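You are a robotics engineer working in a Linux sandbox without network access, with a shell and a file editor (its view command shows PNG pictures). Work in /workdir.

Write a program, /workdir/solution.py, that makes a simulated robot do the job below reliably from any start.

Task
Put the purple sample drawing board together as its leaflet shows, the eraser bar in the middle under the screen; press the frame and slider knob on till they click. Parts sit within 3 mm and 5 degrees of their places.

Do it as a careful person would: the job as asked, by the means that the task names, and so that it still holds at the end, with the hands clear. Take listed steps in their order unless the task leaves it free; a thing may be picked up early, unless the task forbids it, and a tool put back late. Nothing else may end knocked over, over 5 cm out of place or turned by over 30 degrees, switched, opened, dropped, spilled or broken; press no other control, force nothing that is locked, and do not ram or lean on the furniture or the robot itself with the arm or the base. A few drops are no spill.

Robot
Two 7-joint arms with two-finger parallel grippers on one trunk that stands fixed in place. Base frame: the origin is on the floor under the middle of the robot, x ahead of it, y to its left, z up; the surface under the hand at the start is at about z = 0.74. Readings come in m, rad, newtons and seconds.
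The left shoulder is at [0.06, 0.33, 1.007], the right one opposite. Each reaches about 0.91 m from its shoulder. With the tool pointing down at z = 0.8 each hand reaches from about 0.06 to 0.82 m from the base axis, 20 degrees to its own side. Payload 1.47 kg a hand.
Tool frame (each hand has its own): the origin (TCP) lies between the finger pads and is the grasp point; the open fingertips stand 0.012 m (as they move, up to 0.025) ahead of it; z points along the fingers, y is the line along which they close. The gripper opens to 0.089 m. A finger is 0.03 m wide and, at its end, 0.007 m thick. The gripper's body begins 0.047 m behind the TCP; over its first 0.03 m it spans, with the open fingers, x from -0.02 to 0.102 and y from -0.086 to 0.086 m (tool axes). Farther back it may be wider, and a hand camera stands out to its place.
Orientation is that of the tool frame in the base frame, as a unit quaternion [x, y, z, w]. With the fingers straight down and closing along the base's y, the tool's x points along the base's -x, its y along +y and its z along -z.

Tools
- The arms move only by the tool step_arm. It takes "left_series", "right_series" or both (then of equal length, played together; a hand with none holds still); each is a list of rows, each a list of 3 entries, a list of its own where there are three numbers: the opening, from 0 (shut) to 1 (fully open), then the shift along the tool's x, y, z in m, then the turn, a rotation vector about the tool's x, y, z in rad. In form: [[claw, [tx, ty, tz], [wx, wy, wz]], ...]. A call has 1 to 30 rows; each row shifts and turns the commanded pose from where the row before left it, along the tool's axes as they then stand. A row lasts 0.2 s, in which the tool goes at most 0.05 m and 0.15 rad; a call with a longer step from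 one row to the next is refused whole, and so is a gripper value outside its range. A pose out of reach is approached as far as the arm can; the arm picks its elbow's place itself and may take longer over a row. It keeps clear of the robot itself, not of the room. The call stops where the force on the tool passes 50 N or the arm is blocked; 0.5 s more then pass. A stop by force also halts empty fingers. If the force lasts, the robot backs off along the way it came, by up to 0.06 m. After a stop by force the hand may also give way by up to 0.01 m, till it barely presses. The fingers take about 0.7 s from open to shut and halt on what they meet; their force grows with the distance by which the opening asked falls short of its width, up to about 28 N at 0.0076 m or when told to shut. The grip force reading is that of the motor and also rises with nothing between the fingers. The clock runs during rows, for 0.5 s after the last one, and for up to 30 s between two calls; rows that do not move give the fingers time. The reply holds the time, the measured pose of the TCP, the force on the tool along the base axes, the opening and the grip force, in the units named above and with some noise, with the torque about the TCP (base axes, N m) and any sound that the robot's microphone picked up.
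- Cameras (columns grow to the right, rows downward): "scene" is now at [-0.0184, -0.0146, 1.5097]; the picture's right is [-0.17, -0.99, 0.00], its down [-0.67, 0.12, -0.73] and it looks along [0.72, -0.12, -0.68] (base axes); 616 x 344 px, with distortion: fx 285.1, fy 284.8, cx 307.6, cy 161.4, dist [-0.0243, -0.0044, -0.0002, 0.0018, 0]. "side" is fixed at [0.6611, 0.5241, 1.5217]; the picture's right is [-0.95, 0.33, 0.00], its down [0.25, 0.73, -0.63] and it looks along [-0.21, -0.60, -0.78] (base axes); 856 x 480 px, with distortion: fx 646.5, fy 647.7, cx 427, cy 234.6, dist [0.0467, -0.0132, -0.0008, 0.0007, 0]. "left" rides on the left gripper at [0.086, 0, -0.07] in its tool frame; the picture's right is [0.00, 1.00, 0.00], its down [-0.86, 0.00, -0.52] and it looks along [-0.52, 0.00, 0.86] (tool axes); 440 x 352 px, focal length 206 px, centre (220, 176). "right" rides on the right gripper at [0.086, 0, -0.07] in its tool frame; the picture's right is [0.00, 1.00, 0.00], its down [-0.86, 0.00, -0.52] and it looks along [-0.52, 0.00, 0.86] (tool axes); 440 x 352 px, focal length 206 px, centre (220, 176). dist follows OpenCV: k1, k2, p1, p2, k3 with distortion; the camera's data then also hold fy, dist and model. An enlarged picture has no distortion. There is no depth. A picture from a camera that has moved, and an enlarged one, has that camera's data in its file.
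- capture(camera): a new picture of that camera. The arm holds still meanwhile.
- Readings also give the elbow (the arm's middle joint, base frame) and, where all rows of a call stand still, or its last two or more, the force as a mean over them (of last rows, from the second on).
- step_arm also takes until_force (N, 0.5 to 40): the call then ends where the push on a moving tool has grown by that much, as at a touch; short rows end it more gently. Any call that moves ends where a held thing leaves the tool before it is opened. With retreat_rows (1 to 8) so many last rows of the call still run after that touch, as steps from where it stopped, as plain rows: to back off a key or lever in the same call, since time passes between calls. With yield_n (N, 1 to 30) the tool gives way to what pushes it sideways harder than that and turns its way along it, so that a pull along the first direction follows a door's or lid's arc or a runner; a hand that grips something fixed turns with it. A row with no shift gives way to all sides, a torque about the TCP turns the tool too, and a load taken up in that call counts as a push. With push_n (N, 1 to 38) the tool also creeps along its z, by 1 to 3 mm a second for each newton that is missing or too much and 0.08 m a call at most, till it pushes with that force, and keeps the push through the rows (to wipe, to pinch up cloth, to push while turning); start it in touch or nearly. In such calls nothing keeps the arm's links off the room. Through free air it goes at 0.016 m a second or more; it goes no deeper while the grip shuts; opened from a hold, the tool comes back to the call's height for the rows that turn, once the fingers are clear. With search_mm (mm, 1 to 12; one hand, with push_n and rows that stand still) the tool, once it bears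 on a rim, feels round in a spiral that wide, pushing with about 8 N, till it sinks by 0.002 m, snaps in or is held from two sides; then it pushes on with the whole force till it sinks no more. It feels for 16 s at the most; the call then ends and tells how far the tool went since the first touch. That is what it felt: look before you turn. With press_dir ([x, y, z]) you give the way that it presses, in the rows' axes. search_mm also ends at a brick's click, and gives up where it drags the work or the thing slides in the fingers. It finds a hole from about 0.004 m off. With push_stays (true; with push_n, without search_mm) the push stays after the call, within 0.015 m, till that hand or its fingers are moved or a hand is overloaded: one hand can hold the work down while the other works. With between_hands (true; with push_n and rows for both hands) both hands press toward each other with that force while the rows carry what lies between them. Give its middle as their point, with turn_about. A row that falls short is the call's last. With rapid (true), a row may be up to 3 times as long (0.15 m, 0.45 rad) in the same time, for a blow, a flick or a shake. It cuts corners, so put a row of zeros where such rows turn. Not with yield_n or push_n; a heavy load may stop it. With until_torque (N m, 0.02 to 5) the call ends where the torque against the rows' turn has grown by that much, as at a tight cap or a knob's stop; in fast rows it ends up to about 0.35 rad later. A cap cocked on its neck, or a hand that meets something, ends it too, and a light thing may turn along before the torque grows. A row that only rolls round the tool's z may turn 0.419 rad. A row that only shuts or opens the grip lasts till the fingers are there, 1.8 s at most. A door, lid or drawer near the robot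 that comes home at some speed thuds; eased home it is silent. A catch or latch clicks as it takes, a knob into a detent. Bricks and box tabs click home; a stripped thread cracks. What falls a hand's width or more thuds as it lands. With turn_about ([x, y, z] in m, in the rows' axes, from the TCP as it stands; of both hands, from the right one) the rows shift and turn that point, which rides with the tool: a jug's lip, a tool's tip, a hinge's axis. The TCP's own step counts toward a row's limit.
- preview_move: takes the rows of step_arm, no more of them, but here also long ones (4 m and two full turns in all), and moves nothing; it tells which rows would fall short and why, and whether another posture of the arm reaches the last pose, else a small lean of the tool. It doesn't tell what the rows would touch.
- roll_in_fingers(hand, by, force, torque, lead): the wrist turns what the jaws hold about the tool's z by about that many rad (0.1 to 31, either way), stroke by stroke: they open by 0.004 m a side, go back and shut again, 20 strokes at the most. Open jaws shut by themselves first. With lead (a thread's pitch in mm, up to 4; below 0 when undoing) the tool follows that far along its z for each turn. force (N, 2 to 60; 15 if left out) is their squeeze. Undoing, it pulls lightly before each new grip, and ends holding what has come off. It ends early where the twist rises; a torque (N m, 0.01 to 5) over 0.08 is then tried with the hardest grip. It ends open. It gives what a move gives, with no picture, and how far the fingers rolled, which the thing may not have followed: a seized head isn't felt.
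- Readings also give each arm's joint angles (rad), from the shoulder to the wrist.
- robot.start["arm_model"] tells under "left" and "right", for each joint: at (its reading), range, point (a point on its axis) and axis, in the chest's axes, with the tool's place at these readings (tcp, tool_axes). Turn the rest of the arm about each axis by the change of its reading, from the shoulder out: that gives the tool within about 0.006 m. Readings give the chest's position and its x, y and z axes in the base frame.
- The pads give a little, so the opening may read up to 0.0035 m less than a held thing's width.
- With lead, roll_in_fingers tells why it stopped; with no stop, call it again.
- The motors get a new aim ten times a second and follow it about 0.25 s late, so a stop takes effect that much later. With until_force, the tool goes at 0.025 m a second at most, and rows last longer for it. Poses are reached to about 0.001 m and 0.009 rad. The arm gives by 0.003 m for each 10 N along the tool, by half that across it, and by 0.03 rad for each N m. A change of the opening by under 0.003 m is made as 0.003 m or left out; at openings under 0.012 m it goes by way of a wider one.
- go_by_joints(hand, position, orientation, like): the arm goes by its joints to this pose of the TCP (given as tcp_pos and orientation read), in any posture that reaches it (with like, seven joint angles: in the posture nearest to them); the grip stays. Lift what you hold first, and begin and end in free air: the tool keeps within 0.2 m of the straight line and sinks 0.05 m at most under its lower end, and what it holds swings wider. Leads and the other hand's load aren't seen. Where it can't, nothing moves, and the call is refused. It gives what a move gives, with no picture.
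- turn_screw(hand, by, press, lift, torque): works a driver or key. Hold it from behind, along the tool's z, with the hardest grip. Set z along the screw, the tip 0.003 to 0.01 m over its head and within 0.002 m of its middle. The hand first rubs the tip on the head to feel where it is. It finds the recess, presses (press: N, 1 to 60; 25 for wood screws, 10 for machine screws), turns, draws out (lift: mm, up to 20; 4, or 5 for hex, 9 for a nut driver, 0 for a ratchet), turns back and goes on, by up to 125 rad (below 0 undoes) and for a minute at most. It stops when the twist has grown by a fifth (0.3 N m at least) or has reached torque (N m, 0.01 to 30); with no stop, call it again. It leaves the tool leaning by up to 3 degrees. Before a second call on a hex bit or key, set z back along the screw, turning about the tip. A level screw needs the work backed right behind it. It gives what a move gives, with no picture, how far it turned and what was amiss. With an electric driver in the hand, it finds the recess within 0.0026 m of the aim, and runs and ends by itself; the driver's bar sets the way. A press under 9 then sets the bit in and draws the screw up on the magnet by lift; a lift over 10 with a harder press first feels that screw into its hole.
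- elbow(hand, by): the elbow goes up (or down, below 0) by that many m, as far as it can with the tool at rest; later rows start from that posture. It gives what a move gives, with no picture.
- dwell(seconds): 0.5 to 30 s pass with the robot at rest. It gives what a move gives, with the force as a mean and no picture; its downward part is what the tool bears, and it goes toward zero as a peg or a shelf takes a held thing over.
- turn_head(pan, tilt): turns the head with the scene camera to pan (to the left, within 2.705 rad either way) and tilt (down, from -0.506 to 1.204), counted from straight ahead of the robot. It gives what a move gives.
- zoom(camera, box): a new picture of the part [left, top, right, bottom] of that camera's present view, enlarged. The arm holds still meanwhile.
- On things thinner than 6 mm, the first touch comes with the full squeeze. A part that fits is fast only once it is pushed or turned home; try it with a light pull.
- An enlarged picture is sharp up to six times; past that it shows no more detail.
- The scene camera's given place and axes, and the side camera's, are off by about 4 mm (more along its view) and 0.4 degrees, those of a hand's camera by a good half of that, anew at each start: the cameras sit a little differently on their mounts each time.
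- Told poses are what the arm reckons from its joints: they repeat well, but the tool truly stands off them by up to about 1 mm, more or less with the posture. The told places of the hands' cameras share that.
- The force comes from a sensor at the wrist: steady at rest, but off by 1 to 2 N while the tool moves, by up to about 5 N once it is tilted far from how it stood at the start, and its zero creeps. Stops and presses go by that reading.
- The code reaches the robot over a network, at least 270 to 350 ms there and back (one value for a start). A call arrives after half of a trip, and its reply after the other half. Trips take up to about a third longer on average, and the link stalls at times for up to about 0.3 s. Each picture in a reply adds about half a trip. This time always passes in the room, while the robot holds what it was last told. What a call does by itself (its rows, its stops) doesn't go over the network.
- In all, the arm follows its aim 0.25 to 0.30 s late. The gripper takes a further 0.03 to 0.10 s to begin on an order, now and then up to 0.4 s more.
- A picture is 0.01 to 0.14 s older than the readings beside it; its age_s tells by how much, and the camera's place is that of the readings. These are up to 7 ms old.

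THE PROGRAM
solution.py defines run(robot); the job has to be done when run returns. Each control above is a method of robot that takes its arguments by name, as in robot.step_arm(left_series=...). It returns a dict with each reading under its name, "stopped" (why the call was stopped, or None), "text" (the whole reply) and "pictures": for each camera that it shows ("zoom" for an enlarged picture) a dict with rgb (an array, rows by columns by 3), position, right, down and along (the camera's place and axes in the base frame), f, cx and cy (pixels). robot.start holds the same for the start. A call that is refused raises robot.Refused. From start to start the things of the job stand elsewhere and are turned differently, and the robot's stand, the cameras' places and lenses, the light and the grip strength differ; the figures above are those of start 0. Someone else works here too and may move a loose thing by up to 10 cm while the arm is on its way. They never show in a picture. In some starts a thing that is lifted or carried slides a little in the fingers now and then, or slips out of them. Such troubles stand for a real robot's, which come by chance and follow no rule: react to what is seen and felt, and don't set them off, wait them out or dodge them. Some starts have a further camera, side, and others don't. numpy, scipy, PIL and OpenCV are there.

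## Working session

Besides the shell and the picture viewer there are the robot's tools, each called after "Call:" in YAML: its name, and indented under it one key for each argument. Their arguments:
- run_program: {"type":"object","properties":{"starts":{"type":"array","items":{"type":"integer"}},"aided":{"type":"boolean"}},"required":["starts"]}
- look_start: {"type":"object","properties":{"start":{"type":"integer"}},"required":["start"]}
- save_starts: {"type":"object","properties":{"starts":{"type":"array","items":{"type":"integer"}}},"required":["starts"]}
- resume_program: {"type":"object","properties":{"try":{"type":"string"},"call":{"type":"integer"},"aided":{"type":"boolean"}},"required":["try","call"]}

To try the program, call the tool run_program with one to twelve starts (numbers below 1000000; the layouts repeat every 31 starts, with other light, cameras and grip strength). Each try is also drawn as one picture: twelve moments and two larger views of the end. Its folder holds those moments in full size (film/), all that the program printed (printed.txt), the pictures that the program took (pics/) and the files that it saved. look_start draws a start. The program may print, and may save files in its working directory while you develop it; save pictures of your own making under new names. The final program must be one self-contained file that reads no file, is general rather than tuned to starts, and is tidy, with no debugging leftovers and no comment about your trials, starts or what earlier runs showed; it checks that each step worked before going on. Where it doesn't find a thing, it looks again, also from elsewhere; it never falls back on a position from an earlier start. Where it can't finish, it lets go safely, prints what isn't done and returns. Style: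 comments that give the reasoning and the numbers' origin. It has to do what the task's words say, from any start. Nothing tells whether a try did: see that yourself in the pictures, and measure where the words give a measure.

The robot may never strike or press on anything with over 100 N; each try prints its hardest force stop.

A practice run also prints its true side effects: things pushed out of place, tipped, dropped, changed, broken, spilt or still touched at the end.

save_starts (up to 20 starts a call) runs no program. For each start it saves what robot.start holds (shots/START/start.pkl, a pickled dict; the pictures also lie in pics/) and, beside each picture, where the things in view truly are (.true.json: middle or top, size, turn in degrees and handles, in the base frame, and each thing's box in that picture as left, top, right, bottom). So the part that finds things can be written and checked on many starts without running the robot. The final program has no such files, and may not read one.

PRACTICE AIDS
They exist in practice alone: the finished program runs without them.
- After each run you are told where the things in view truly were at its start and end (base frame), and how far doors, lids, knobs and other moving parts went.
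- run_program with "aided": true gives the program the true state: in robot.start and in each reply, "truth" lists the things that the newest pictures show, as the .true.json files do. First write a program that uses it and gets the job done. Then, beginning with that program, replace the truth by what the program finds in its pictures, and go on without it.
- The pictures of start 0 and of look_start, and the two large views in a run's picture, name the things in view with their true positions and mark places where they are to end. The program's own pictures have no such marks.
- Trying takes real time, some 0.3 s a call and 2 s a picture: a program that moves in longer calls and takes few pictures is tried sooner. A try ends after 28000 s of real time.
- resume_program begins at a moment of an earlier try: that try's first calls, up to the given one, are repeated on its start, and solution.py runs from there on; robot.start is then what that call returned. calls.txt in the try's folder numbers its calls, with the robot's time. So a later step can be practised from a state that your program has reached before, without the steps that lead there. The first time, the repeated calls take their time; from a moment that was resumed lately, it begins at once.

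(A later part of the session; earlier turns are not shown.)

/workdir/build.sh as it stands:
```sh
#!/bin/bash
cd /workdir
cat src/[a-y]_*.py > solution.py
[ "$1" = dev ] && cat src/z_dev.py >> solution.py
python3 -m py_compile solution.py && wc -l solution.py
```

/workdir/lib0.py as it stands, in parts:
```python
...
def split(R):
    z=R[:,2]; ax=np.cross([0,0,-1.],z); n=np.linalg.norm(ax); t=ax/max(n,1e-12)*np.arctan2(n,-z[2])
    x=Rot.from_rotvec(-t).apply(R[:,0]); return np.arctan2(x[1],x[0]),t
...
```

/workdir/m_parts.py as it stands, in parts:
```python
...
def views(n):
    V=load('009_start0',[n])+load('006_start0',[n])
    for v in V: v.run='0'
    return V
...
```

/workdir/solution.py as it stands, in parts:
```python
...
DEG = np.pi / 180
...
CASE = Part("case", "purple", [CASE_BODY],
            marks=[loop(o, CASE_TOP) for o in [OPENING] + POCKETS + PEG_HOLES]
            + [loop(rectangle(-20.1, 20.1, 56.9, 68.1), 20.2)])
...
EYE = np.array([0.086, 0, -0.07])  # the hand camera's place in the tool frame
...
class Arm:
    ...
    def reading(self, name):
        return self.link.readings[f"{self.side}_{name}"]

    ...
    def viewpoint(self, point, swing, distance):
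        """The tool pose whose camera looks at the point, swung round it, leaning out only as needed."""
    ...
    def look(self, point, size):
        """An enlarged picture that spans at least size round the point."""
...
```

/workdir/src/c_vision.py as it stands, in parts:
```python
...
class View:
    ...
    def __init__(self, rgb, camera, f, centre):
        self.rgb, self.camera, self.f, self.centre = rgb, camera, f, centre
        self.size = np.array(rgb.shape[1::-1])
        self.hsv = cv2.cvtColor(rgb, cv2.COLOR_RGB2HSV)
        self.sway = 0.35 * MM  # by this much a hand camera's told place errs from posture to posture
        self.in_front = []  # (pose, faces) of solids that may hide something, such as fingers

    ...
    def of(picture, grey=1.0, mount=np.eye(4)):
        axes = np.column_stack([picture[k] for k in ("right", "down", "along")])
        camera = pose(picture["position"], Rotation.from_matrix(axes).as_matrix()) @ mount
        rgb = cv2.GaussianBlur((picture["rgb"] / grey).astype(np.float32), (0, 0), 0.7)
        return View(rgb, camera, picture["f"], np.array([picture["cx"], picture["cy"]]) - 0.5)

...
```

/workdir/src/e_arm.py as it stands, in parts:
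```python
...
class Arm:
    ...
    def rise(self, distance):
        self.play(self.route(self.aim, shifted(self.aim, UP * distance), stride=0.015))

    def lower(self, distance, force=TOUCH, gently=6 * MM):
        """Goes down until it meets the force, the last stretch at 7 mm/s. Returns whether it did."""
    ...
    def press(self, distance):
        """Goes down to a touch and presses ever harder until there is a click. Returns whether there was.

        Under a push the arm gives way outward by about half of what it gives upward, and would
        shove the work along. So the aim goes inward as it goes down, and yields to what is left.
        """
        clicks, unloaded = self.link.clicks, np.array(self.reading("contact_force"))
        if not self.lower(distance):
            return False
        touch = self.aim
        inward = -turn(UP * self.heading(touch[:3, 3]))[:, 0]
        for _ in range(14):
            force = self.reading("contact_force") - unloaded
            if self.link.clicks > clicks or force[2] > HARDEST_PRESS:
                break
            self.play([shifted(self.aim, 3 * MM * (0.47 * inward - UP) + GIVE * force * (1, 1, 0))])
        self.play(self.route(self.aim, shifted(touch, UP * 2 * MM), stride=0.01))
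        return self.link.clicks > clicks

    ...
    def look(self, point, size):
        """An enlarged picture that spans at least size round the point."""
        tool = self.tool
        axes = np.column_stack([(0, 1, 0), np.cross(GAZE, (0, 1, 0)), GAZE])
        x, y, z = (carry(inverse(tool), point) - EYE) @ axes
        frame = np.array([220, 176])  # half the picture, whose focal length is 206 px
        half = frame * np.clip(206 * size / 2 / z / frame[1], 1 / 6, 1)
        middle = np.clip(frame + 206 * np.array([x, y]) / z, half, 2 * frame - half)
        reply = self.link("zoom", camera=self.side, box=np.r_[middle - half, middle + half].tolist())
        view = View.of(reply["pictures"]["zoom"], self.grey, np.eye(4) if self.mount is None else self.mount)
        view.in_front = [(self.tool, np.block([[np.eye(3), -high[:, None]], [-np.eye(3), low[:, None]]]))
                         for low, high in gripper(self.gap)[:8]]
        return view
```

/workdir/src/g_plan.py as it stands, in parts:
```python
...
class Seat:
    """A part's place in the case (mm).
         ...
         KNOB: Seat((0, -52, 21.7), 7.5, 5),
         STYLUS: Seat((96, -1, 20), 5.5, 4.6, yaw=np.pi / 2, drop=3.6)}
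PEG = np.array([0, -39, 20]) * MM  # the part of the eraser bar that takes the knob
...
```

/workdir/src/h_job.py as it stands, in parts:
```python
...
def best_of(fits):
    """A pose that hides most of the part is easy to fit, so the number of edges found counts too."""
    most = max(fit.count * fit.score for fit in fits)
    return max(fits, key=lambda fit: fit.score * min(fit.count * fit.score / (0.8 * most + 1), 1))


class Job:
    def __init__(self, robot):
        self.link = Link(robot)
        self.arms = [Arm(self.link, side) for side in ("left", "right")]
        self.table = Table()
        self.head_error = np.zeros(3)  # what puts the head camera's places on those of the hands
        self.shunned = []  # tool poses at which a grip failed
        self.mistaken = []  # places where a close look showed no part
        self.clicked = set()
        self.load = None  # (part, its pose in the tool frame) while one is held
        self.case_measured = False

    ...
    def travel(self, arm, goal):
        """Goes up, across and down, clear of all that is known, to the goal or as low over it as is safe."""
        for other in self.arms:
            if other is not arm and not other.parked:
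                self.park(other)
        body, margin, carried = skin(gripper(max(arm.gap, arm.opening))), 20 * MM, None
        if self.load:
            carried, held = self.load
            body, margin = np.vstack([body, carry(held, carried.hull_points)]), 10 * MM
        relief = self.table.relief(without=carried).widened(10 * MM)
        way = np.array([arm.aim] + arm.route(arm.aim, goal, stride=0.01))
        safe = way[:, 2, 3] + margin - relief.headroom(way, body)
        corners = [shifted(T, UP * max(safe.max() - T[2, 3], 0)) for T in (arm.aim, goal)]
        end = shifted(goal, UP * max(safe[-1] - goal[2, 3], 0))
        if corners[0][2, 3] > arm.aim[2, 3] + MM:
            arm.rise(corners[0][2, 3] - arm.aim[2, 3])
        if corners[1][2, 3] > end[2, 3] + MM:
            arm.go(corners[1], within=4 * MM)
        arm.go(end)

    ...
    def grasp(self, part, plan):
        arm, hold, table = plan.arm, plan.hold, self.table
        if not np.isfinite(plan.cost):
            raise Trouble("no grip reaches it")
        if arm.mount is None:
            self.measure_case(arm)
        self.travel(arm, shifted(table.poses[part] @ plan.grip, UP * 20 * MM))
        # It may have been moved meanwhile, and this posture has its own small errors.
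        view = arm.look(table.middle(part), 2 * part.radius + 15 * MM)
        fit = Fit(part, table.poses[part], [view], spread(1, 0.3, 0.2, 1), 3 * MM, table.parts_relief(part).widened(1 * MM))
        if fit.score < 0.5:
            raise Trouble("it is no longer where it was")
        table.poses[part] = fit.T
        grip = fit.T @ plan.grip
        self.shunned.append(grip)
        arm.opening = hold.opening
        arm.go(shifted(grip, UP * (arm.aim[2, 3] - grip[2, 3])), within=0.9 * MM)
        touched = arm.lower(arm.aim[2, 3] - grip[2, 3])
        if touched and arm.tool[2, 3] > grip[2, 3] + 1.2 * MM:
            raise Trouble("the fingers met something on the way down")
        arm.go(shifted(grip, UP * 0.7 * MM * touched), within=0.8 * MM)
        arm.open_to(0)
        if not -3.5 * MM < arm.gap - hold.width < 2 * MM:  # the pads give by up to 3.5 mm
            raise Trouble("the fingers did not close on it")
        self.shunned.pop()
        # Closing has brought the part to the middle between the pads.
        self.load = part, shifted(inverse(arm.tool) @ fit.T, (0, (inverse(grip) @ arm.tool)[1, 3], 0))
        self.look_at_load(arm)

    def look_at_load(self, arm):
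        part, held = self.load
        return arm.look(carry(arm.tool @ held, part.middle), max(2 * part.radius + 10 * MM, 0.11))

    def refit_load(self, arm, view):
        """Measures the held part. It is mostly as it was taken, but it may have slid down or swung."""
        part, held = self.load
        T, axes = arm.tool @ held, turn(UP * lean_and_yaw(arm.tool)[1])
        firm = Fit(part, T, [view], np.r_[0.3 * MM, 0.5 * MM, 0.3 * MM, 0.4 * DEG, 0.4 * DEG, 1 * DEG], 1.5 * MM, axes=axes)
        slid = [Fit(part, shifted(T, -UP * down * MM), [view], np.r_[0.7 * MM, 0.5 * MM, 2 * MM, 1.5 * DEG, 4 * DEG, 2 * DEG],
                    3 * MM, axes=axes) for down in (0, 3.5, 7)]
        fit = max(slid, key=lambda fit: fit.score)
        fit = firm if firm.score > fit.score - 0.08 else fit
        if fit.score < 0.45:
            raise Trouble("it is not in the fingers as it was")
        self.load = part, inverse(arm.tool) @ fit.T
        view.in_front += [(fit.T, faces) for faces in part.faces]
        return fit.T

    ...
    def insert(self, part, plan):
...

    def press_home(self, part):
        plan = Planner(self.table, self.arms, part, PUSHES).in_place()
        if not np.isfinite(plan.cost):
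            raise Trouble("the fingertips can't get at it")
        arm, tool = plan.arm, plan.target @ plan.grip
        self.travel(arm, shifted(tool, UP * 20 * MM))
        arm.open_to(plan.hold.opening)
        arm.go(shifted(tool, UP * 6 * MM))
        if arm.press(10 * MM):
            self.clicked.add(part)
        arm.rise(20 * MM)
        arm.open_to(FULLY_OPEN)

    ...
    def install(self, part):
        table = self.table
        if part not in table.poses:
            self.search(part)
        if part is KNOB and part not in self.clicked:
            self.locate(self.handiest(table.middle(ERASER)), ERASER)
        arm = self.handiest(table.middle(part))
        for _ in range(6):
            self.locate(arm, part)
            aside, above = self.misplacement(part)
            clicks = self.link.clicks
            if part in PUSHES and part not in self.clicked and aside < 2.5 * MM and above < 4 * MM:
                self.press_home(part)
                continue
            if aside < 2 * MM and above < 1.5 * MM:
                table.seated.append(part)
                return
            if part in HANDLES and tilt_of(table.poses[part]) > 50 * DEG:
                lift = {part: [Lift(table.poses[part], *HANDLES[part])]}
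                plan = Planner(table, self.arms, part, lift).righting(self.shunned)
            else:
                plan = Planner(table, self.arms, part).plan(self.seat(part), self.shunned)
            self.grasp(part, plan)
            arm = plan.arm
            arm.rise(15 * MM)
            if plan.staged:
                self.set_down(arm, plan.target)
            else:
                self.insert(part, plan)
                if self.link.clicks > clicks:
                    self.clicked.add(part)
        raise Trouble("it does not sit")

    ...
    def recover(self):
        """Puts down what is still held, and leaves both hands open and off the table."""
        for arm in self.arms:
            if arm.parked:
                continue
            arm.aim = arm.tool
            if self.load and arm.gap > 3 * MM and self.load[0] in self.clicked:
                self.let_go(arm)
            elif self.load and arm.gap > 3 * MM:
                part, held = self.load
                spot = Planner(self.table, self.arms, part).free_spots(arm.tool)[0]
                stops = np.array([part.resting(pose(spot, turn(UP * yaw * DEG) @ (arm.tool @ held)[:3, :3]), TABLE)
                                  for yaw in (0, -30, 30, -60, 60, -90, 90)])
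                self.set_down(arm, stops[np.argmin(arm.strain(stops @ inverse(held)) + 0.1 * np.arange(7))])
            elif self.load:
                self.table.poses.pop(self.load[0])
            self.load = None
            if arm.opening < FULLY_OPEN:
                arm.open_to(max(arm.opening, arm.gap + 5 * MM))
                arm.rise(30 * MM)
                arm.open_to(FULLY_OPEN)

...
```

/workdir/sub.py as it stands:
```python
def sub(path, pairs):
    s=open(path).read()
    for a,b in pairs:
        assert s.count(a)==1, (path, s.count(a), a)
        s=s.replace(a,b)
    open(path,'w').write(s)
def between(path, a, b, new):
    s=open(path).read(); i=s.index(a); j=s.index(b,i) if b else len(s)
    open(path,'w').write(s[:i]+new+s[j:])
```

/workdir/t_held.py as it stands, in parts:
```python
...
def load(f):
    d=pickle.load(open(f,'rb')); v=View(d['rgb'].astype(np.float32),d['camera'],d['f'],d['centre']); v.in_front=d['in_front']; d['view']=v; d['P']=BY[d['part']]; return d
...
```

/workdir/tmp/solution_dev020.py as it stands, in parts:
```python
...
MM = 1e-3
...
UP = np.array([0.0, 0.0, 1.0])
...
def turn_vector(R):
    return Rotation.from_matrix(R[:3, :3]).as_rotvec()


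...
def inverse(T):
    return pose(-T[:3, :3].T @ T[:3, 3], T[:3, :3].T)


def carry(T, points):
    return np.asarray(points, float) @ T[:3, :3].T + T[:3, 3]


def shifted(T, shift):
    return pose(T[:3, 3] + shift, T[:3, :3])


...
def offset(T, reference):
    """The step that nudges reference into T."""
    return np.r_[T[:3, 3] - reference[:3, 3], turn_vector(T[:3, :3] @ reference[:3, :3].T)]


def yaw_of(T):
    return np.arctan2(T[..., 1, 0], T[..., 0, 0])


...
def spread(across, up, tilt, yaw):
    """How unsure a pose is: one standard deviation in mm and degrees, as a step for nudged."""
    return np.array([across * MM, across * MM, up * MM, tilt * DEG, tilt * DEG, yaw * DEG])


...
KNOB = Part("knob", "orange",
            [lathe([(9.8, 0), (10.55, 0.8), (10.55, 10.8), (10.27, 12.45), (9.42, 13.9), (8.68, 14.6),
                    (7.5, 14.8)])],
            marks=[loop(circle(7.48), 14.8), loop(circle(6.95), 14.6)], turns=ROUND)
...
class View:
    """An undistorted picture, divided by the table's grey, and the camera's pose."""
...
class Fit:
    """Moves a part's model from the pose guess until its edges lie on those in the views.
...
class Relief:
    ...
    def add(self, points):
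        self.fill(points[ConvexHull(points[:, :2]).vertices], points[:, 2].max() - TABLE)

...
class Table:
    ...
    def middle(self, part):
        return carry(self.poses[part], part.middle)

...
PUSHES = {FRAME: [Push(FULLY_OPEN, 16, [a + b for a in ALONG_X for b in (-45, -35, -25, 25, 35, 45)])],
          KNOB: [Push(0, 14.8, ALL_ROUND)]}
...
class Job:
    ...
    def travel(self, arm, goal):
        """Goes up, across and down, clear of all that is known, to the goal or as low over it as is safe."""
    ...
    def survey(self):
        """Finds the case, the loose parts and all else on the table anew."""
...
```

```bash
cd /workdir; cat runs/022_start0/log.txt
```

```text
0 miss [ 0.38 -0.94  1.03] creep [-0.1  0.2 -0.1] [0. 0. 0.] cam creep [-0.1  0.1  0. ] [0. 0. 0.] in tool [ 84.72   0.56 -70.54] [ 84.63   0.46 -70.64]
1 miss [-0.12 -0.3   1.89] creep [0.1 0.  0.2] [0. 0. 0.] cam creep [0.  0.  0.1] [0. 0. 0.] in tool [ 86.75   0.34 -70.74] [ 86.68   0.41 -70.64]
2 miss [ 0.19 -0.37  1.96] creep [-0.3  0.3 -0.1] [ 0.   0.  -0.1] cam creep [-0.1  0.2  0. ] [0. 0. 0.] in tool [ 86.     0.7  -70.68] [ 86.23   0.48 -70.88]
3 miss [ 0.36 -0.13  1.27] creep [ 0.1 -0.1  0.3] [0. 0. 0.] cam creep [0.1 0.  0.1] [ 0.  -0.1  0. ] in tool [ 86.17   0.42 -70.67] [ 86.16   0.42 -70.47]
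4 miss [ 0.67 -0.13  2.46] creep [-0.7  0.  -0.2] [ 0.   0.  -0.1] cam creep [0.1 0.2 0. ] [0.  0.  0.1] in tool [ 86.42   0.48 -70.21] [ 86.46  -0.11 -70.6 ]
5 miss [ 0.52 -0.22  1.59] creep [ 0.1 -0.1  0.2] [0.  0.1 0. ] cam creep [0.  0.  0.2] [0. 0. 0.] in tool [ 84.76   1.08 -70.45] [ 84.71   1.   -70.45]
6 miss [ 0.22 -0.34  2.25] creep [-0.1  0.  -0.2] [0. 0. 0.] cam creep [0. 0. 0.] [0. 0. 0.] in tool [ 86.71   0.08 -70.27] [ 86.64   0.22 -70.62]
7 miss [ 0.15 -0.38  1.76] creep [0.1 0.  0.2] [0. 0. 0.] cam creep [0.  0.  0.1] [0. 0. 0.] in tool [ 86.65  -0.18 -70.64] [ 86.63  -0.08 -70.54]
8 miss [-0.   -0.6   2.18] creep [-0.2  0.  -0.1] [0. 0. 0.] cam creep [ 0.  -0.1  0.1] [0. 0. 0.] in tool [ 84.91   0.8  -70.45] [ 84.94   0.79 -70.65]
9 miss [-0.11 -0.38  1.93] creep [ 0.  -0.1  0.1] [0. 0. 0.] cam creep [0.  0.  0.2] [0. 0. 0.] in tool [ 86.86  -0.46 -70.24] [ 86.74  -0.63 -70.37]
10 miss [-0.01 -0.39  1.78] creep [0.2 0.  0.1] [0. 0. 0.] cam creep [0.  0.  0.2] [0. 0. 0.] in tool [ 86.75   0.48 -70.83] [ 86.7    0.22 -70.85]
11 miss [ 0.23 -0.65  1.86] creep [0.  0.  0.2] [0. 0. 0.] cam creep [0.  0.  0.2] [0. 0. 0.] in tool [ 85.6    0.89 -70.64] [ 85.74   0.92 -70.47]
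12 miss [0.08 0.01 2.17] creep [-0.2 -0.3  0.1] [0. 0. 0.] cam creep [ 0.3 -0.2  0. ] [0. 0. 0.] in tool [ 85.36   1.09 -70.71] [ 85.7    1.23 -70.77]
13 miss [ 0.13 -0.81  2.35] creep [ 0.1 -0.1  0.2] [0. 0. 0.] cam creep [0.1 0.  0.2] [-0.1  0.   0. ] in tool [ 86.81  -0.49 -70.52] [ 86.61  -0.49 -70.65]
14 miss [ 0.1  -0.19  2.44] creep [-0.3 -0.4  0.1] [ 0.  -0.1  0. ] cam creep [-0.1 -0.2  0.1] [0. 0. 0.] in tool [ 85.9    1.2  -70.71] [ 86.15   0.67 -70.54]
15 miss [ 0.37 -0.53  1.67] creep [0.  0.1 0.2] [ 0.  -0.1  0. ] cam creep [0.  0.  0.2] [0. 0. 0.] in tool [ 86.11   1.13 -70.6 ] [ 86.11   1.13 -70.6 ]
```

```bash
cd /workdir
./build.sh dev; cat >> solution.py <<'E'
def run(robot):
    job = Job(robot); job.survey(); data = []
    c = job.table.middle(CASE)
    for arm in job.arms:
        for swing, dist in [(-100, .2), (-70, .24), (-35, .2), (0, .24), (35, .2), (70, .24), (100, .2), (50, .28), (-50, .28)]:
            try: job.travel(arm, arm.viewpoint(c, swing * DEG, dist))
            except Trouble: continue
            job.link("dwell", seconds=0.5)
            m, arm.mount = arm.mount, None
            v = arm.look(c, 0.28); arm.mount = m
            data.append(dict(side=arm.side, tool=arm.tool, rgb=v.rgb.astype(np.float16), camera=v.camera, f=v.f, centre=v.centre, in_front=v.in_front, joints=arm.reading("joint angles")))
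    pickle.dump((data, job.table.poses[CASE]), open("views.pkl", "wb"))
E
```

```text
1702 solution.py
```

Call:
run_program:
  starts: [0,12]

```text
start 0: the program ran to its end; ended at 125 s after 73 calls; force stops 0; side effects: none; picture: runs/023_start0/film.png
truly, at the start (base frame, m): drawing board case middle [0.607, -0.09, 0.75], turned -90.0 degrees; eraser bar middle [0.501, 0.092, 0.752], turned 170.0 degrees; screen panel middle [0.726, 0.113, 0.76], turned -91.0 degrees; round shape stamp middle [0.74, 0.009, 0.751], turned 97.0 degrees; square shape stamp middle [0.509, 0.221, 0.751], turned 46.0 degrees; triangle shape stamp middle [0.48, -0.154, 0.751], turned -101.0 degrees; drawing stylus middle [0.565, 0.115, 0.761], turned -91.0 degrees; screen frame middle [0.534, -0.29, 0.748], turned -176.0 degrees; slider knob middle [0.743, -0.26, 0.747], turned 93.0 degrees; capital a sign letter middle [0.575, 0.295, 0.765], turned 170.0 degrees; parts rest middle [0.656, 0.114, 0.75], turned -91.0 degrees; capital h sign letter middle [0.56, 0.38, 0.765], turned -78.0 degrees; capital h sign letter middle [0.66, 0.27, 0.765], turned -82.0 degrees; capital b sign letter middle [0.645, 0.345, 0.765], turned -110.0 degrees; drawing board leaflet middle [0.892, -0.1, 0.873], turned -90.0 degrees; capital t sign letter middle [0.555, 0.47, 0.765], turned -125.0 degrees
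truly, at the end (base frame, m): drawing board case middle [0.607, -0.09, 0.75], turned -90.0 degrees; eraser bar middle [0.501, 0.092, 0.752], turned 170.0 degrees; screen panel middle [0.726, 0.113, 0.76], turned -91.0 degrees; round shape stamp middle [0.74, 0.009, 0.751], turned 97.0 degrees; square shape stamp middle [0.509, 0.221, 0.751], turned 46.0 degrees; triangle shape stamp middle [0.48, -0.154, 0.751], turned -101.0 degrees; drawing stylus middle [0.565, 0.115, 0.761], turned -91.0 degrees; screen frame middle [0.534, -0.29, 0.748], turned -176.0 degrees; slider knob middle [0.743, -0.26, 0.747], turned 93.0 degrees; parts rest middle [0.656, 0.114, 0.75], turned -91.0 degrees; capital r sign letter middle [0.55, 0.57, 0.765], turned -30.0 degrees; drawing board leaflet middle [0.892, -0.1, 0.873], turned -90.0 degrees; capital t sign letter middle [0.555, 0.47, 0.765], turned -125.0 degrees; capital y sign letter middle [0.555, 0.67, 0.765], turned 10.0 degrees; capital h sign letter middle [0.56, 0.38, 0.765], turned -78.0 degrees; birthday sign stand middle [0.682, 0.57, 0.774], turned -90.0 degrees
truly, parts that move: pink birthday box left front ear turns from 90 (shut) to 0 (open) degrees: -0 at the start, -0 to -0 on the way, -0 at the end; pink birthday box left side turns from 90 (shut) to 0 (open) degrees: -0 at the start, -0 to -0 on the way, -0 at the end; pink birthday box left back ear turns from 90 (shut) to 0 (open) degrees: 0 at the start, 0 to 0 on the way, 0 at the end; pink birthday box front wall turns from 90 (shut) to 0 (open) degrees: -0 at the start, -0 to -0 on the way, -0 at the end

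start 12: the program ran to its end; ended at 122 s after 72 calls; force stops 0; side effects: none; picture: runs/023_start12/film.png
truly, at the start (base frame, m): drawing board case middle [0.578, -0.106, 0.75], turned 39.0 degrees; eraser bar middle [0.642, 0.151, 0.768], turned -5.0 degrees; screen panel middle [0.754, 0.12, 0.76], turned -95.0 degrees; round shape stamp middle [0.742, -0.274, 0.751], turned -170.0 degrees; square shape stamp middle [0.523, 0.055, 0.751], turned 113.0 degrees; triangle shape stamp middle [0.74, -0.324, 0.751], turned -122.0 degrees; drawing stylus middle [0.594, 0.134, 0.761], turned -95.0 degrees; screen frame middle [0.589, -0.317, 0.748], turned 9.0 degrees; slider knob middle [0.811, -0.272, 0.747], turned 136.0 degrees; pink birthday box left front ear middle [0.368, -0.703, 0.741], turned to -0.0 degrees (shut 90.0, open 0.0); ring case middle [0.49, -0.595, 0.753], turned -80.0 degrees; pink birthday box left side middle [0.461, -0.703, 0.741], turned to -0.0 degrees (shut 90.0, open 0.0); pink birthday box wall top middle [0.339, -0.81, 0.741], turned to -0.0 degrees (shut 90.0, open 0.0); pink birthday box front wall middle [0.368, -0.81, 0.741], turned to -0.0 degrees (shut 90.0, open 0.0); pink birthday box inner wall middle [0.311, -0.81, 0.741], turned to -0.0 degrees (shut 90.0, open 0.0); capital a sign letter middle [0.625, 0.295, 0.765], turned 170.0 degrees
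truly, at the end (base frame, m): drawing board case middle [0.578, -0.106, 0.75], turned 39.0 degrees; eraser bar middle [0.642, 0.151, 0.768], turned -5.0 degrees; screen panel middle [0.754, 0.12, 0.76], turned -95.0 degrees; round shape stamp middle [0.742, -0.274, 0.751], turned -170.0 degrees; square shape stamp middle [0.523, 0.055, 0.751], turned 113.0 degrees; triangle shape stamp middle [0.74, -0.324, 0.751], turned -122.0 degrees; drawing stylus middle [0.594, 0.134, 0.761], turned -95.0 degrees; screen frame middle [0.589, -0.317, 0.748], turned 9.0 degrees; slider knob middle [0.811, -0.272, 0.747], turned 136.0 degrees; parts rest middle [0.684, 0.126, 0.75], turned -95.0 degrees; capital r sign letter middle [0.6, 0.57, 0.765], turned -30.0 degrees; capital t sign letter middle [0.605, 0.47, 0.765], turned -125.0 degrees; capital y sign letter middle [0.605, 0.67, 0.765], turned 10.0 degrees; drawing board leaflet middle [0.944, -0.093, 0.873], turned -89.0 degrees; capital h sign letter middle [0.61, 0.38, 0.765], turned -78.0 degrees
truly, parts that move: pink birthday box left front ear turns from 90 (shut) to 0 (open) degrees: -0 at the start, -0 to -0 on the way, -0 at the end; pink birthday box left side turns from 90 (shut) to 0 (open) degrees: -0 at the start, -0 to -0 on the way, -0 at the end; pink birthday box wall top turns from 90 (shut) to 0 (open) degrees: -0 at the start, -0 to -0 on the way, -0 at the end; pink birthday box front wall turns from 90 (shut) to 0 (open) degrees: -0 at the start, -0 to -0 on the way, -0 at the end; pink birthday box inner wall turns from 90 (shut) to 0 (open) degrees: -0 at the start, -0 to -0 on the way, -0 at the end
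```

```bash
cd /workdir; cat > tmp/e2.py <<'E'
exec(open('t_held.py').read().split("if __name__")[0])
for s in (0,12):
    data,C=pickle.load(open(f'runs/023_start{s}/views.pkl','rb'))
    for side in ('left','right'):
        D=[d for d in data if d['side']==side]
        print(s,side,'told cam - (tool+EYE), base:')
        for d in D: print('   ',(d['camera'][:3,3]-carry(d['tool'],EYE))/MM, 'axes', turn_vector(inverse(d['tool'])@d['camera'])/DEG)
        for mode in ('told','tool'):
            vs=[]
            for d in D:
                cam=d['camera'].copy()
                if mode=='tool': cam[:3,3]=carry(d['tool'],EYE)
                v=View(d['rgb'].astype(np.float32),cam,d['f'],d['centre']); v.in_front=d['in_front']; v.sway=0.7*MM; vs.append(v)
            f=Fit(CASE,C,vs,spread(3,0.1,0.02,2),7*MM,None,calibrate=True)
            print('  ',mode,'score %.2f'%f.score,'sway sd',f.sways.std(0)/MM,'mount',offset(f.mount,np.eye(4))/np.r_[MM,MM,MM,DEG,DEG,DEG],'case',f.T[:3,3]/MM,round(yaw_of(f.T)/DEG,2))
E
python3 tmp/e2.py; python3 - <<'E'
import json
for s in (0,12):
    t=json.load(open(f'/workdir/shots/{s}/pics/000_scene.true.json')) if False else None
E
ls shots/0/pics; grep -o '"name": "drawing board case"[^}]*' shots/0/pics/*scene*.true.json shots/12/pics/*scene*.true.json | cut -c1-300
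```

```text
0 left told cam - (tool+EYE), base:
    [ 0.66 -0.71  0.53] axes [-24.38 -24.29  87.55]
    [ 0.55 -0.56  0.3 ] axes [-24.37 -24.41  87.53]
    [ 0.47 -0.52  0.25] axes [-24.46 -24.43  87.48]
    [ 0.03 -0.78  0.41] axes [-24.51 -24.42  87.6 ]
    [ 0.4  -0.67  0.4 ] axes [-24.55 -24.44  87.46]
    [ 0.26 -1.24  0.57] axes [-24.37 -24.42  87.59]
    [ 0.39 -1.41  0.41] axes [-24.36 -24.39  87.49]
    [ 0.25 -1.23  0.44] axes [-24.38 -24.45  87.62]
    [ 0.66 -0.54  0.7 ] axes [-24.39 -24.27  87.62]
   told score 0.92 sway sd [0.1  0.07 0.19] mount [ 0.12 -2.66 -0.97 -0.01  0.04  0.1 ] case [607.8  -90.23 740.  ] -90.03
   tool score 0.93 sway sd [0.09 0.09 0.2 ] mount [ 0.14 -2.12 -1.18 -0.02  0.05  0.1 ] case [607.18 -89.24 740.  ] -90.02
0 right told cam - (tool+EYE), base:
    [ 0.28 -0.46  0.62] axes [-24.43 -24.26  87.61]
    [-0.22 -0.48  0.19] axes [-24.42 -24.43  87.53]
    [-0.18 -0.83  0.25] axes [-24.45 -24.48  87.61]
    [-0.03 -0.8   0.35] axes [-24.51 -24.5   87.56]
    [ 0.11 -0.9   0.45] axes [-24.3  -24.43  87.5 ]
    [ 0.45 -1.09  0.31] axes [-24.35 -24.46  87.49]
    [ 0.64 -0.8   0.49] axes [-24.38 -24.45  87.64]
    [ 0.37 -1.06  0.36] axes [-24.43 -24.5   87.52]
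    [ 0.16 -0.42  0.26] axes [-24.63 -24.4   87.5 ]
   told score 0.93 sway sd [0.13 0.1  0.12] mount [-0.3   1.24 -1.58  0.08  0.02 -0.02] case [606.25 -91.01 739.99] -90.03
   tool score 0.93 sway sd [0.11 0.1  0.17] mount [-0.21  1.73 -1.74  0.08  0.02 -0.02] case [605.88 -90.39 739.99] -90.03
12 left told cam - (tool+EYE), base:
    [0.39 0.99 0.51] axes [-24.4  -24.3   87.61]
    [0.29 1.38 0.2 ] axes [-24.39 -24.36  87.59]
    [-0.14  1.35  0.54] axes [-24.5  -24.35  87.57]
    [-0.3  1.1  0.7] axes [-24.45 -24.41  87.62]
    [-0.44  0.96  0.42] axes [-24.48 -24.41  87.68]
    [-0.63  0.85  0.5 ] axes [-24.45 -24.47  87.62]
    [-0.22  0.46  0.46] axes [-24.33 -24.42  87.66]
    [-0.47  0.8   0.38] axes [-24.42 -24.41  87.71]
    [-0.    1.28  0.29] axes [-24.32 -24.42  87.59]
   told score 0.94 sway sd [0.11 0.09 0.13] mount [ 0.51  0.22  2.12  0.13 -0.06  0.04] case [ 577.43 -105.47  740.  ] 38.6
   tool score 0.94 sway sd [0.1  0.09 0.1 ] mount [ 0.43  0.85  1.95  0.12 -0.06  0.03] case [ 577.4  -106.27  740.  ] 38.6
12 right told cam - (tool+EYE), base:
    [0.06 0.95 0.47] axes [-24.5  -24.4   87.64]
    [-0.24  0.93  0.36] axes [-24.5  -24.4   87.57]
    [-0.74  0.64  0.32] axes [-24.35 -24.34  87.62]
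    [-0.35  0.68  0.54] axes [-24.41 -24.42  87.57]
    [-0.16  0.39  0.38] axes [-24.4  -24.49  87.68]
    [-0.02  0.03  0.38] axes [-24.34 -24.38  87.69]
    [0.11 0.2  0.36] axes [-24.31 -24.37  87.6 ]
    [-0.19  0.34  0.48] axes [-24.44 -24.4   87.68]
    [-0.23  0.54  0.11] axes [-24.46 -24.53  87.53]
   told score 0.93 sway sd [0.15 0.13 0.12] mount [ 0.46  1.69 -3.43 -0.01 -0.03  0.01] case [ 577.72 -105.86  739.99] 38.8
   tool score 0.93 sway sd [0.08 0.09 0.15] mount [ 0.38  2.22 -3.59 -0.01 -0.02  0.01] case [ 577.69 -106.44  739.99] 38.81
000_left.json
000_left.png
000_left.true.json
000_right.json
000_right.png
000_right.true.json
000_scene.json
000_scene.png
000_scene.true.json
000_side.json
000_side.png
000_side.true.json
shots/0/pics/000_scene.true.json:"name": "drawing board case", "centre": [0.607, -0.09, 0.75], "size": [0.243, 0.144, 0.02], "yaw": -90.0, "tilt": 0, "foot_top_z": [0.74, 0.76], "box": [261, 178, 332, 219]
shots/12/pics/000_scene.true.json:"name": "drawing board case", "centre": [0.578, -0.106, 0.75], "size": [0.243, 0.144, 0.02], "yaw": 39.0, "tilt": 0, "foot_top_z": [0.74, 0.76], "box": [291, 139, 358, 195]
```

```bash
cd /workdir; cat sub.py; cat > tmp/ed.py <<'E'
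import sys; sys.path.insert(0,'/workdir')
from sub import *
sub('src/e_arm.py',[('''        """An enlarged picture that spans at least size round the point."""
        tool = self.tool
''','''        """An enlarged picture that spans at least size round the point.

        The place that is told with a picture differs by about 1 mm from what the tool's reading
        implies. The moves go by that reading, so the camera's place is taken from it, too.
        """
        self.link("dwell", seconds=0.5)  # the arm creeps by up to 0.7 mm after a long move
        tool = self.tool
'''),
('''        reply = self.link("zoom", camera=self.side, box=np.r_[middle - half, middle + half].tolist())
        view = View.of(reply["pictures"]["zoom"], self.grey, np.eye(4) if self.mount is None else self.mount)
        view.in_front = [(self.tool, np''','''        reply = self.link("zoom", camera=self.side, box=np.r_[middle - half, middle + half].tolist())
        picture = {**reply["pictures"]["zoom"], "position": carry(tool, EYE)}
        view = View.of(picture, self.grey, np.eye(4) if self.mount is None else self.mount)
        view.in_front = [(tool, np''')])
sub('src/c_vision.py',[('self.sway = 0.35 * MM','self.sway = 0.25 * MM')])
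between('src/h_job.py','        firm = Fit(part, T, [view], np.r_[0.3','        if fit.score < 0.45:','''        fit = Fit(part, T, [view], np.r_[np.array([0.4, 0.4, 0.2]) * MM, np.array([0.3, 0.3, 1]) * DEG], 1.5 * MM, axes=axes)
        for swing in 0.5, 4:
            unsure = np.r_[np.array([0.2 * swing, 0.3, 1]) * MM, np.array([0.4 * swing, swing, 1]) * DEG]
            if fit.score < 0.85:
                slid = best_of([Fit(part, shifted(T, -UP * down * MM), [view], unsure, 2.5 * MM, axes=axes)
                                for down in (0, 2, 4, 6, 8)])
                fit = slid if slid.score > fit.score + 0.15 else fit
''')
sub('src/g_plan.py',[('Seat((96, -1, 20), 5.5, 4.6,','Seat((96, -1.4, 20), 5.5, 4.8,')])
E
python3 tmp/ed.py; sed -n '/def refit_load/,/return fit.T/p' src/h_job.py; ./build.sh dev; cat layouts.txt | head -40 | cut -c1-220
```

```text
def sub(path, pairs):
    s=open(path).read()
    for a,b in pairs:
        assert s.count(a)==1, (path, s.count(a), a)
        s=s.replace(a,b)
    open(path,'w').write(s)
def between(path, a, b, new):
    s=open(path).read(); i=s.index(a); j=s.index(b,i) if b else len(s)
    open(path,'w').write(s[:i]+new+s[j:])
    def refit_load(self, arm, view):
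        """Measures the held part. It is mostly as it was taken, but it may have slid down or swung."""
        part, held = self.load
        T, axes = arm.tool @ held, turn(UP * lean_and_yaw(arm.tool)[1])
        fit = Fit(part, T, [view], np.r_[np.array([0.4, 0.4, 0.2]) * MM, np.array([0.3, 0.3, 1]) * DEG], 1.5 * MM, axes=axes)
        for swing in 0.5, 4:
            unsure = np.r_[np.array([0.2 * swing, 0.3, 1]) * MM, np.array([0.4 * swing, swing, 1]) * DEG]
            if fit.score < 0.85:
                slid = best_of([Fit(part, shifted(T, -UP * down * MM), [view], unsure, 2.5 * MM, axes=axes)
                                for down in (0, 2, 4, 6, 8)])
                fit = slid if slid.score > fit.score + 0.15 else fit
        if fit.score < 0.45:
            raise Trouble("it is not in the fingers as it was")
        self.load = part, inverse(arm.tool) @ fit.T
        view.in_front += [(fit.T, faces) for faces in part.faces]
        return fit.T
1710 solution.py
--- 0 ['scene', 'right', 'left', 'side'] L [0.4326, 0.1656, 0.9988] R [0.5736, -0.2699, 1.0044] [-0.173, 0.752] [-0.0002, -0.0001, 1.007]
   drawing board case     [0.607, -0.09, 0.75] [0.243, 0.144, 0.02] -90.0 0
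   eraser bar             [0.501, 0.092, 0.752] [0.026, 0.089, 0.024] 170.0 0
   screen panel           [0.726, 0.113, 0.76] [0.118, 0.058, 0.007] -91.0 0
   round shape stamp      [0.74, 0.009, 0.751] [0.022, 0.022, 0.022] 97.0 0
   square shape stamp     [0.509, 0.221, 0.751] [0.02, 0.02, 0.022] 46.0 0
   triangle shape stamp   [0.48, -0.154, 0.751] [0.026, 0.022, 0.022] -101.0 0
   drawing stylus         [0.565, 0.115, 0.761] [0.092, 0.011, 0.011] -91.0 13
   screen frame           [0.534, -0.29, 0.748] [0.152, 0.094, 0.016] -176.0 0
   slider knob            [0.743, -0.26, 0.747] [0.021, 0.021, 0.015] 93.0 0
   parts rest             [0.656, 0.114, 0.75] [0.124, 0.23, 0.02] -91.0 0
   drawing board leaflet  [0.892, -0.1, 0.873] [0.42, 0.193, 0.265] -90.0 0
   others ['capital a sign letter', 'capital h sign letter', 'capital b sign letter', 'capital t sign letter']
--- 1 ['scene', 'right', 'left', 'side'] L [0.4123, 0.2724, 1.0726] R [0.4575, -0.0698, 1.0358] [0.042, 0.901] [-0.0, -0.0002, 1.0069]
   drawing board case     [0.604, 0.07, 0.75] [0.243, 0.144, 0.02] -87.0 0
   eraser bar             [0.79, 0.341, 0.752] [0.026, 0.089, 0.024] 17.0 0
   screen panel           [0.72, 0.28, 0.76] [0.118, 0.058, 0.007] -90.0 0
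   round shape stamp      [0.43, 0.156, 0.751] [0.022, 0.022, 0.022] -31.0 0
   square shape stamp     [0.439, 0.285, 0.751] [0.02, 0.02, 0.022] -149.0 0
   triangle shape stamp   [0.749, 0.145, 0.751] [0.026, 0.022, 0.022] -85.0 0
   drawing stylus         [0.559, 0.28, 0.761] [0.092, 0.011, 0.011] -90.0 13
   screen frame           [0.631, -0.172, 0.748] [0.152, 0.094, 0.016] -112.0 0
   slider knob            [0.722, 0.002, 0.747] [0.021, 0.021, 0.015] -120.0 0
   parts rest             [0.65, 0.28, 0.75] [0.124, 0.23, 0.02] -90.0 0
   drawing board leaflet MISSING
   others ['capital a sign letter', 'capital h sign letter', 'capital b sign letter']
--- 2 ['scene', 'right', 'left', 'side'] L [0.5535, 0.3469, 0.995] R [0.4489, -0.1133, 1.0356] [-0.087, 0.908] [0.0001, -0.0002, 1.0071]
   drawing board case     [0.549, -0.037, 0.75] [0.243, 0.144, 0.02] -177.0 0
   eraser bar             [0.645, 0.1, 0.752] [0.026, 0.089, 0.024] -89.0 0
   screen panel           [0.692, 0.221, 0.76] [0.118, 0.058, 0.007] -101.0 0
   round shape stamp      [0.723, -0.089, 0.751] [0.022, 0.022, 0.022] 68.0 0
   square shape stamp     [0.71, -0.021, 0.751] [0.02, 0.02, 0.022] 44.0 0
   triangle shape stamp   [0.721, 0.054, 0.751] [0.026, 0.022, 0.022] -29.0 0
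   drawing stylus         [0.534, 0.253, 0.761] [0.092, 0.011, 0.011] -101.0 13
   screen frame           [0.677, -0.221, 0.748] [0.152, 0.094, 0.016] -128.0 0
   slider knob            [0.567, 0.093, 0.747] [0.021, 0.021, 0.015] -160.0 0
   parts rest             [0.624, 0.235, 0.75] [0.124, 0.23, 0.02] -101.0 0
   drawing board leaflet MISSING
   others ['capital a sign letter', 'capital h sign letter', 'capital b sign letter', 'capital p sign letter', 'capital t sign letter']
--- 3 ['scene', 'right', 'left', 'side'] L [0.4376, 0.1509, 1.0473] R [0.4428, -0.1342, 1.0428] [0.11, 0.869] [0.0001, 0.0, 1.0069]
```

```bash
cd /workdir; cat > tmp/ed.py <<'E'
import sys; sys.path.insert(0,'/workdir')
from sub import *
sub('src/h_job.py',[('''        self.load = part, shifted(inverse(arm.tool) @ fit.T, (0, (inverse(grip) @ arm.tool)[1, 3], 0))
        self.look_at_load(arm)
''','''        self.load = part, shifted(inverse(arm.tool) @ fit.T, (0, (inverse(grip) @ arm.tool)[1, 3], 0))
'''),
('''        if arm.press(10 * MM):
            self.clicked.add(part)
        arm.rise(20 * MM)
''','''        arm.press(10 * MM)
        self.presses[part] += 1
        arm.rise(20 * MM)
'''),
('''        self.clicked = set()
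''','''        self.clicked = set()
        self.presses = collections.Counter()
'''),
('''            clicks = self.link.clicks
            if part in PUSHES and part not in self.clicked and aside < 2.5 * MM and above < 4 * MM:
                self.press_home(part)
                continue
            if aside < 2 * MM and above < 1.5 * MM:
                table.seated.append(part)
                return
''','''            if part in PUSHES:
                # Before its click it stands 1.5 mm high. The knob may have slid along with the bar.
                fast = self.has_clicked(part) or self.presses[part] > 1 and above < 0.7 * MM
                in_place = abs(above) < 4 * MM and (aside < 5 * MM or fast)
            else:
                fast = in_place = aside < 2 * MM and above < 1.5 * MM
            if in_place and fast:
                table.seated.append(part)
                return
            if in_place:
                self.press_home(part)
                continue
'''),
('''                self.insert(part, plan)
                if self.link.clicks > clicks:
                    self.clicked.add(part)
''','''                self.insert(part, plan)
'''),
('''        if part is KNOB and part not in self.clicked:''','''        if part is KNOB and not self.has_clicked(part):'''),
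('''self.load[0] in self.clicked:''','''self.has_clicked(self.load[0]):'''),
('''    def press_home(self, part):
''','''    def has_clicked(self, part):
        """A click that is heard while the frame or the knob is being put on is that part's."""
        if self.link.clicks and part in PUSHES:
            self.clicked.add(part)
        self.link.clicks = 0
        return part in self.clicked

    def press_home(self, part):
''')])
sub('src/e_arm.py',[('''until there is a click. Returns whether there was.''','''until there is a click.'''),
('''        if not self.lower(distance):
            return False
''','''        if not self.lower(distance):
            return
'''),
('''stride=0.01))
        return self.link.clicks > clicks
''','''stride=0.01))
''')])
E
python3 tmp/ed.py; ./build.sh dev
```

```text
1719 solution.py
```

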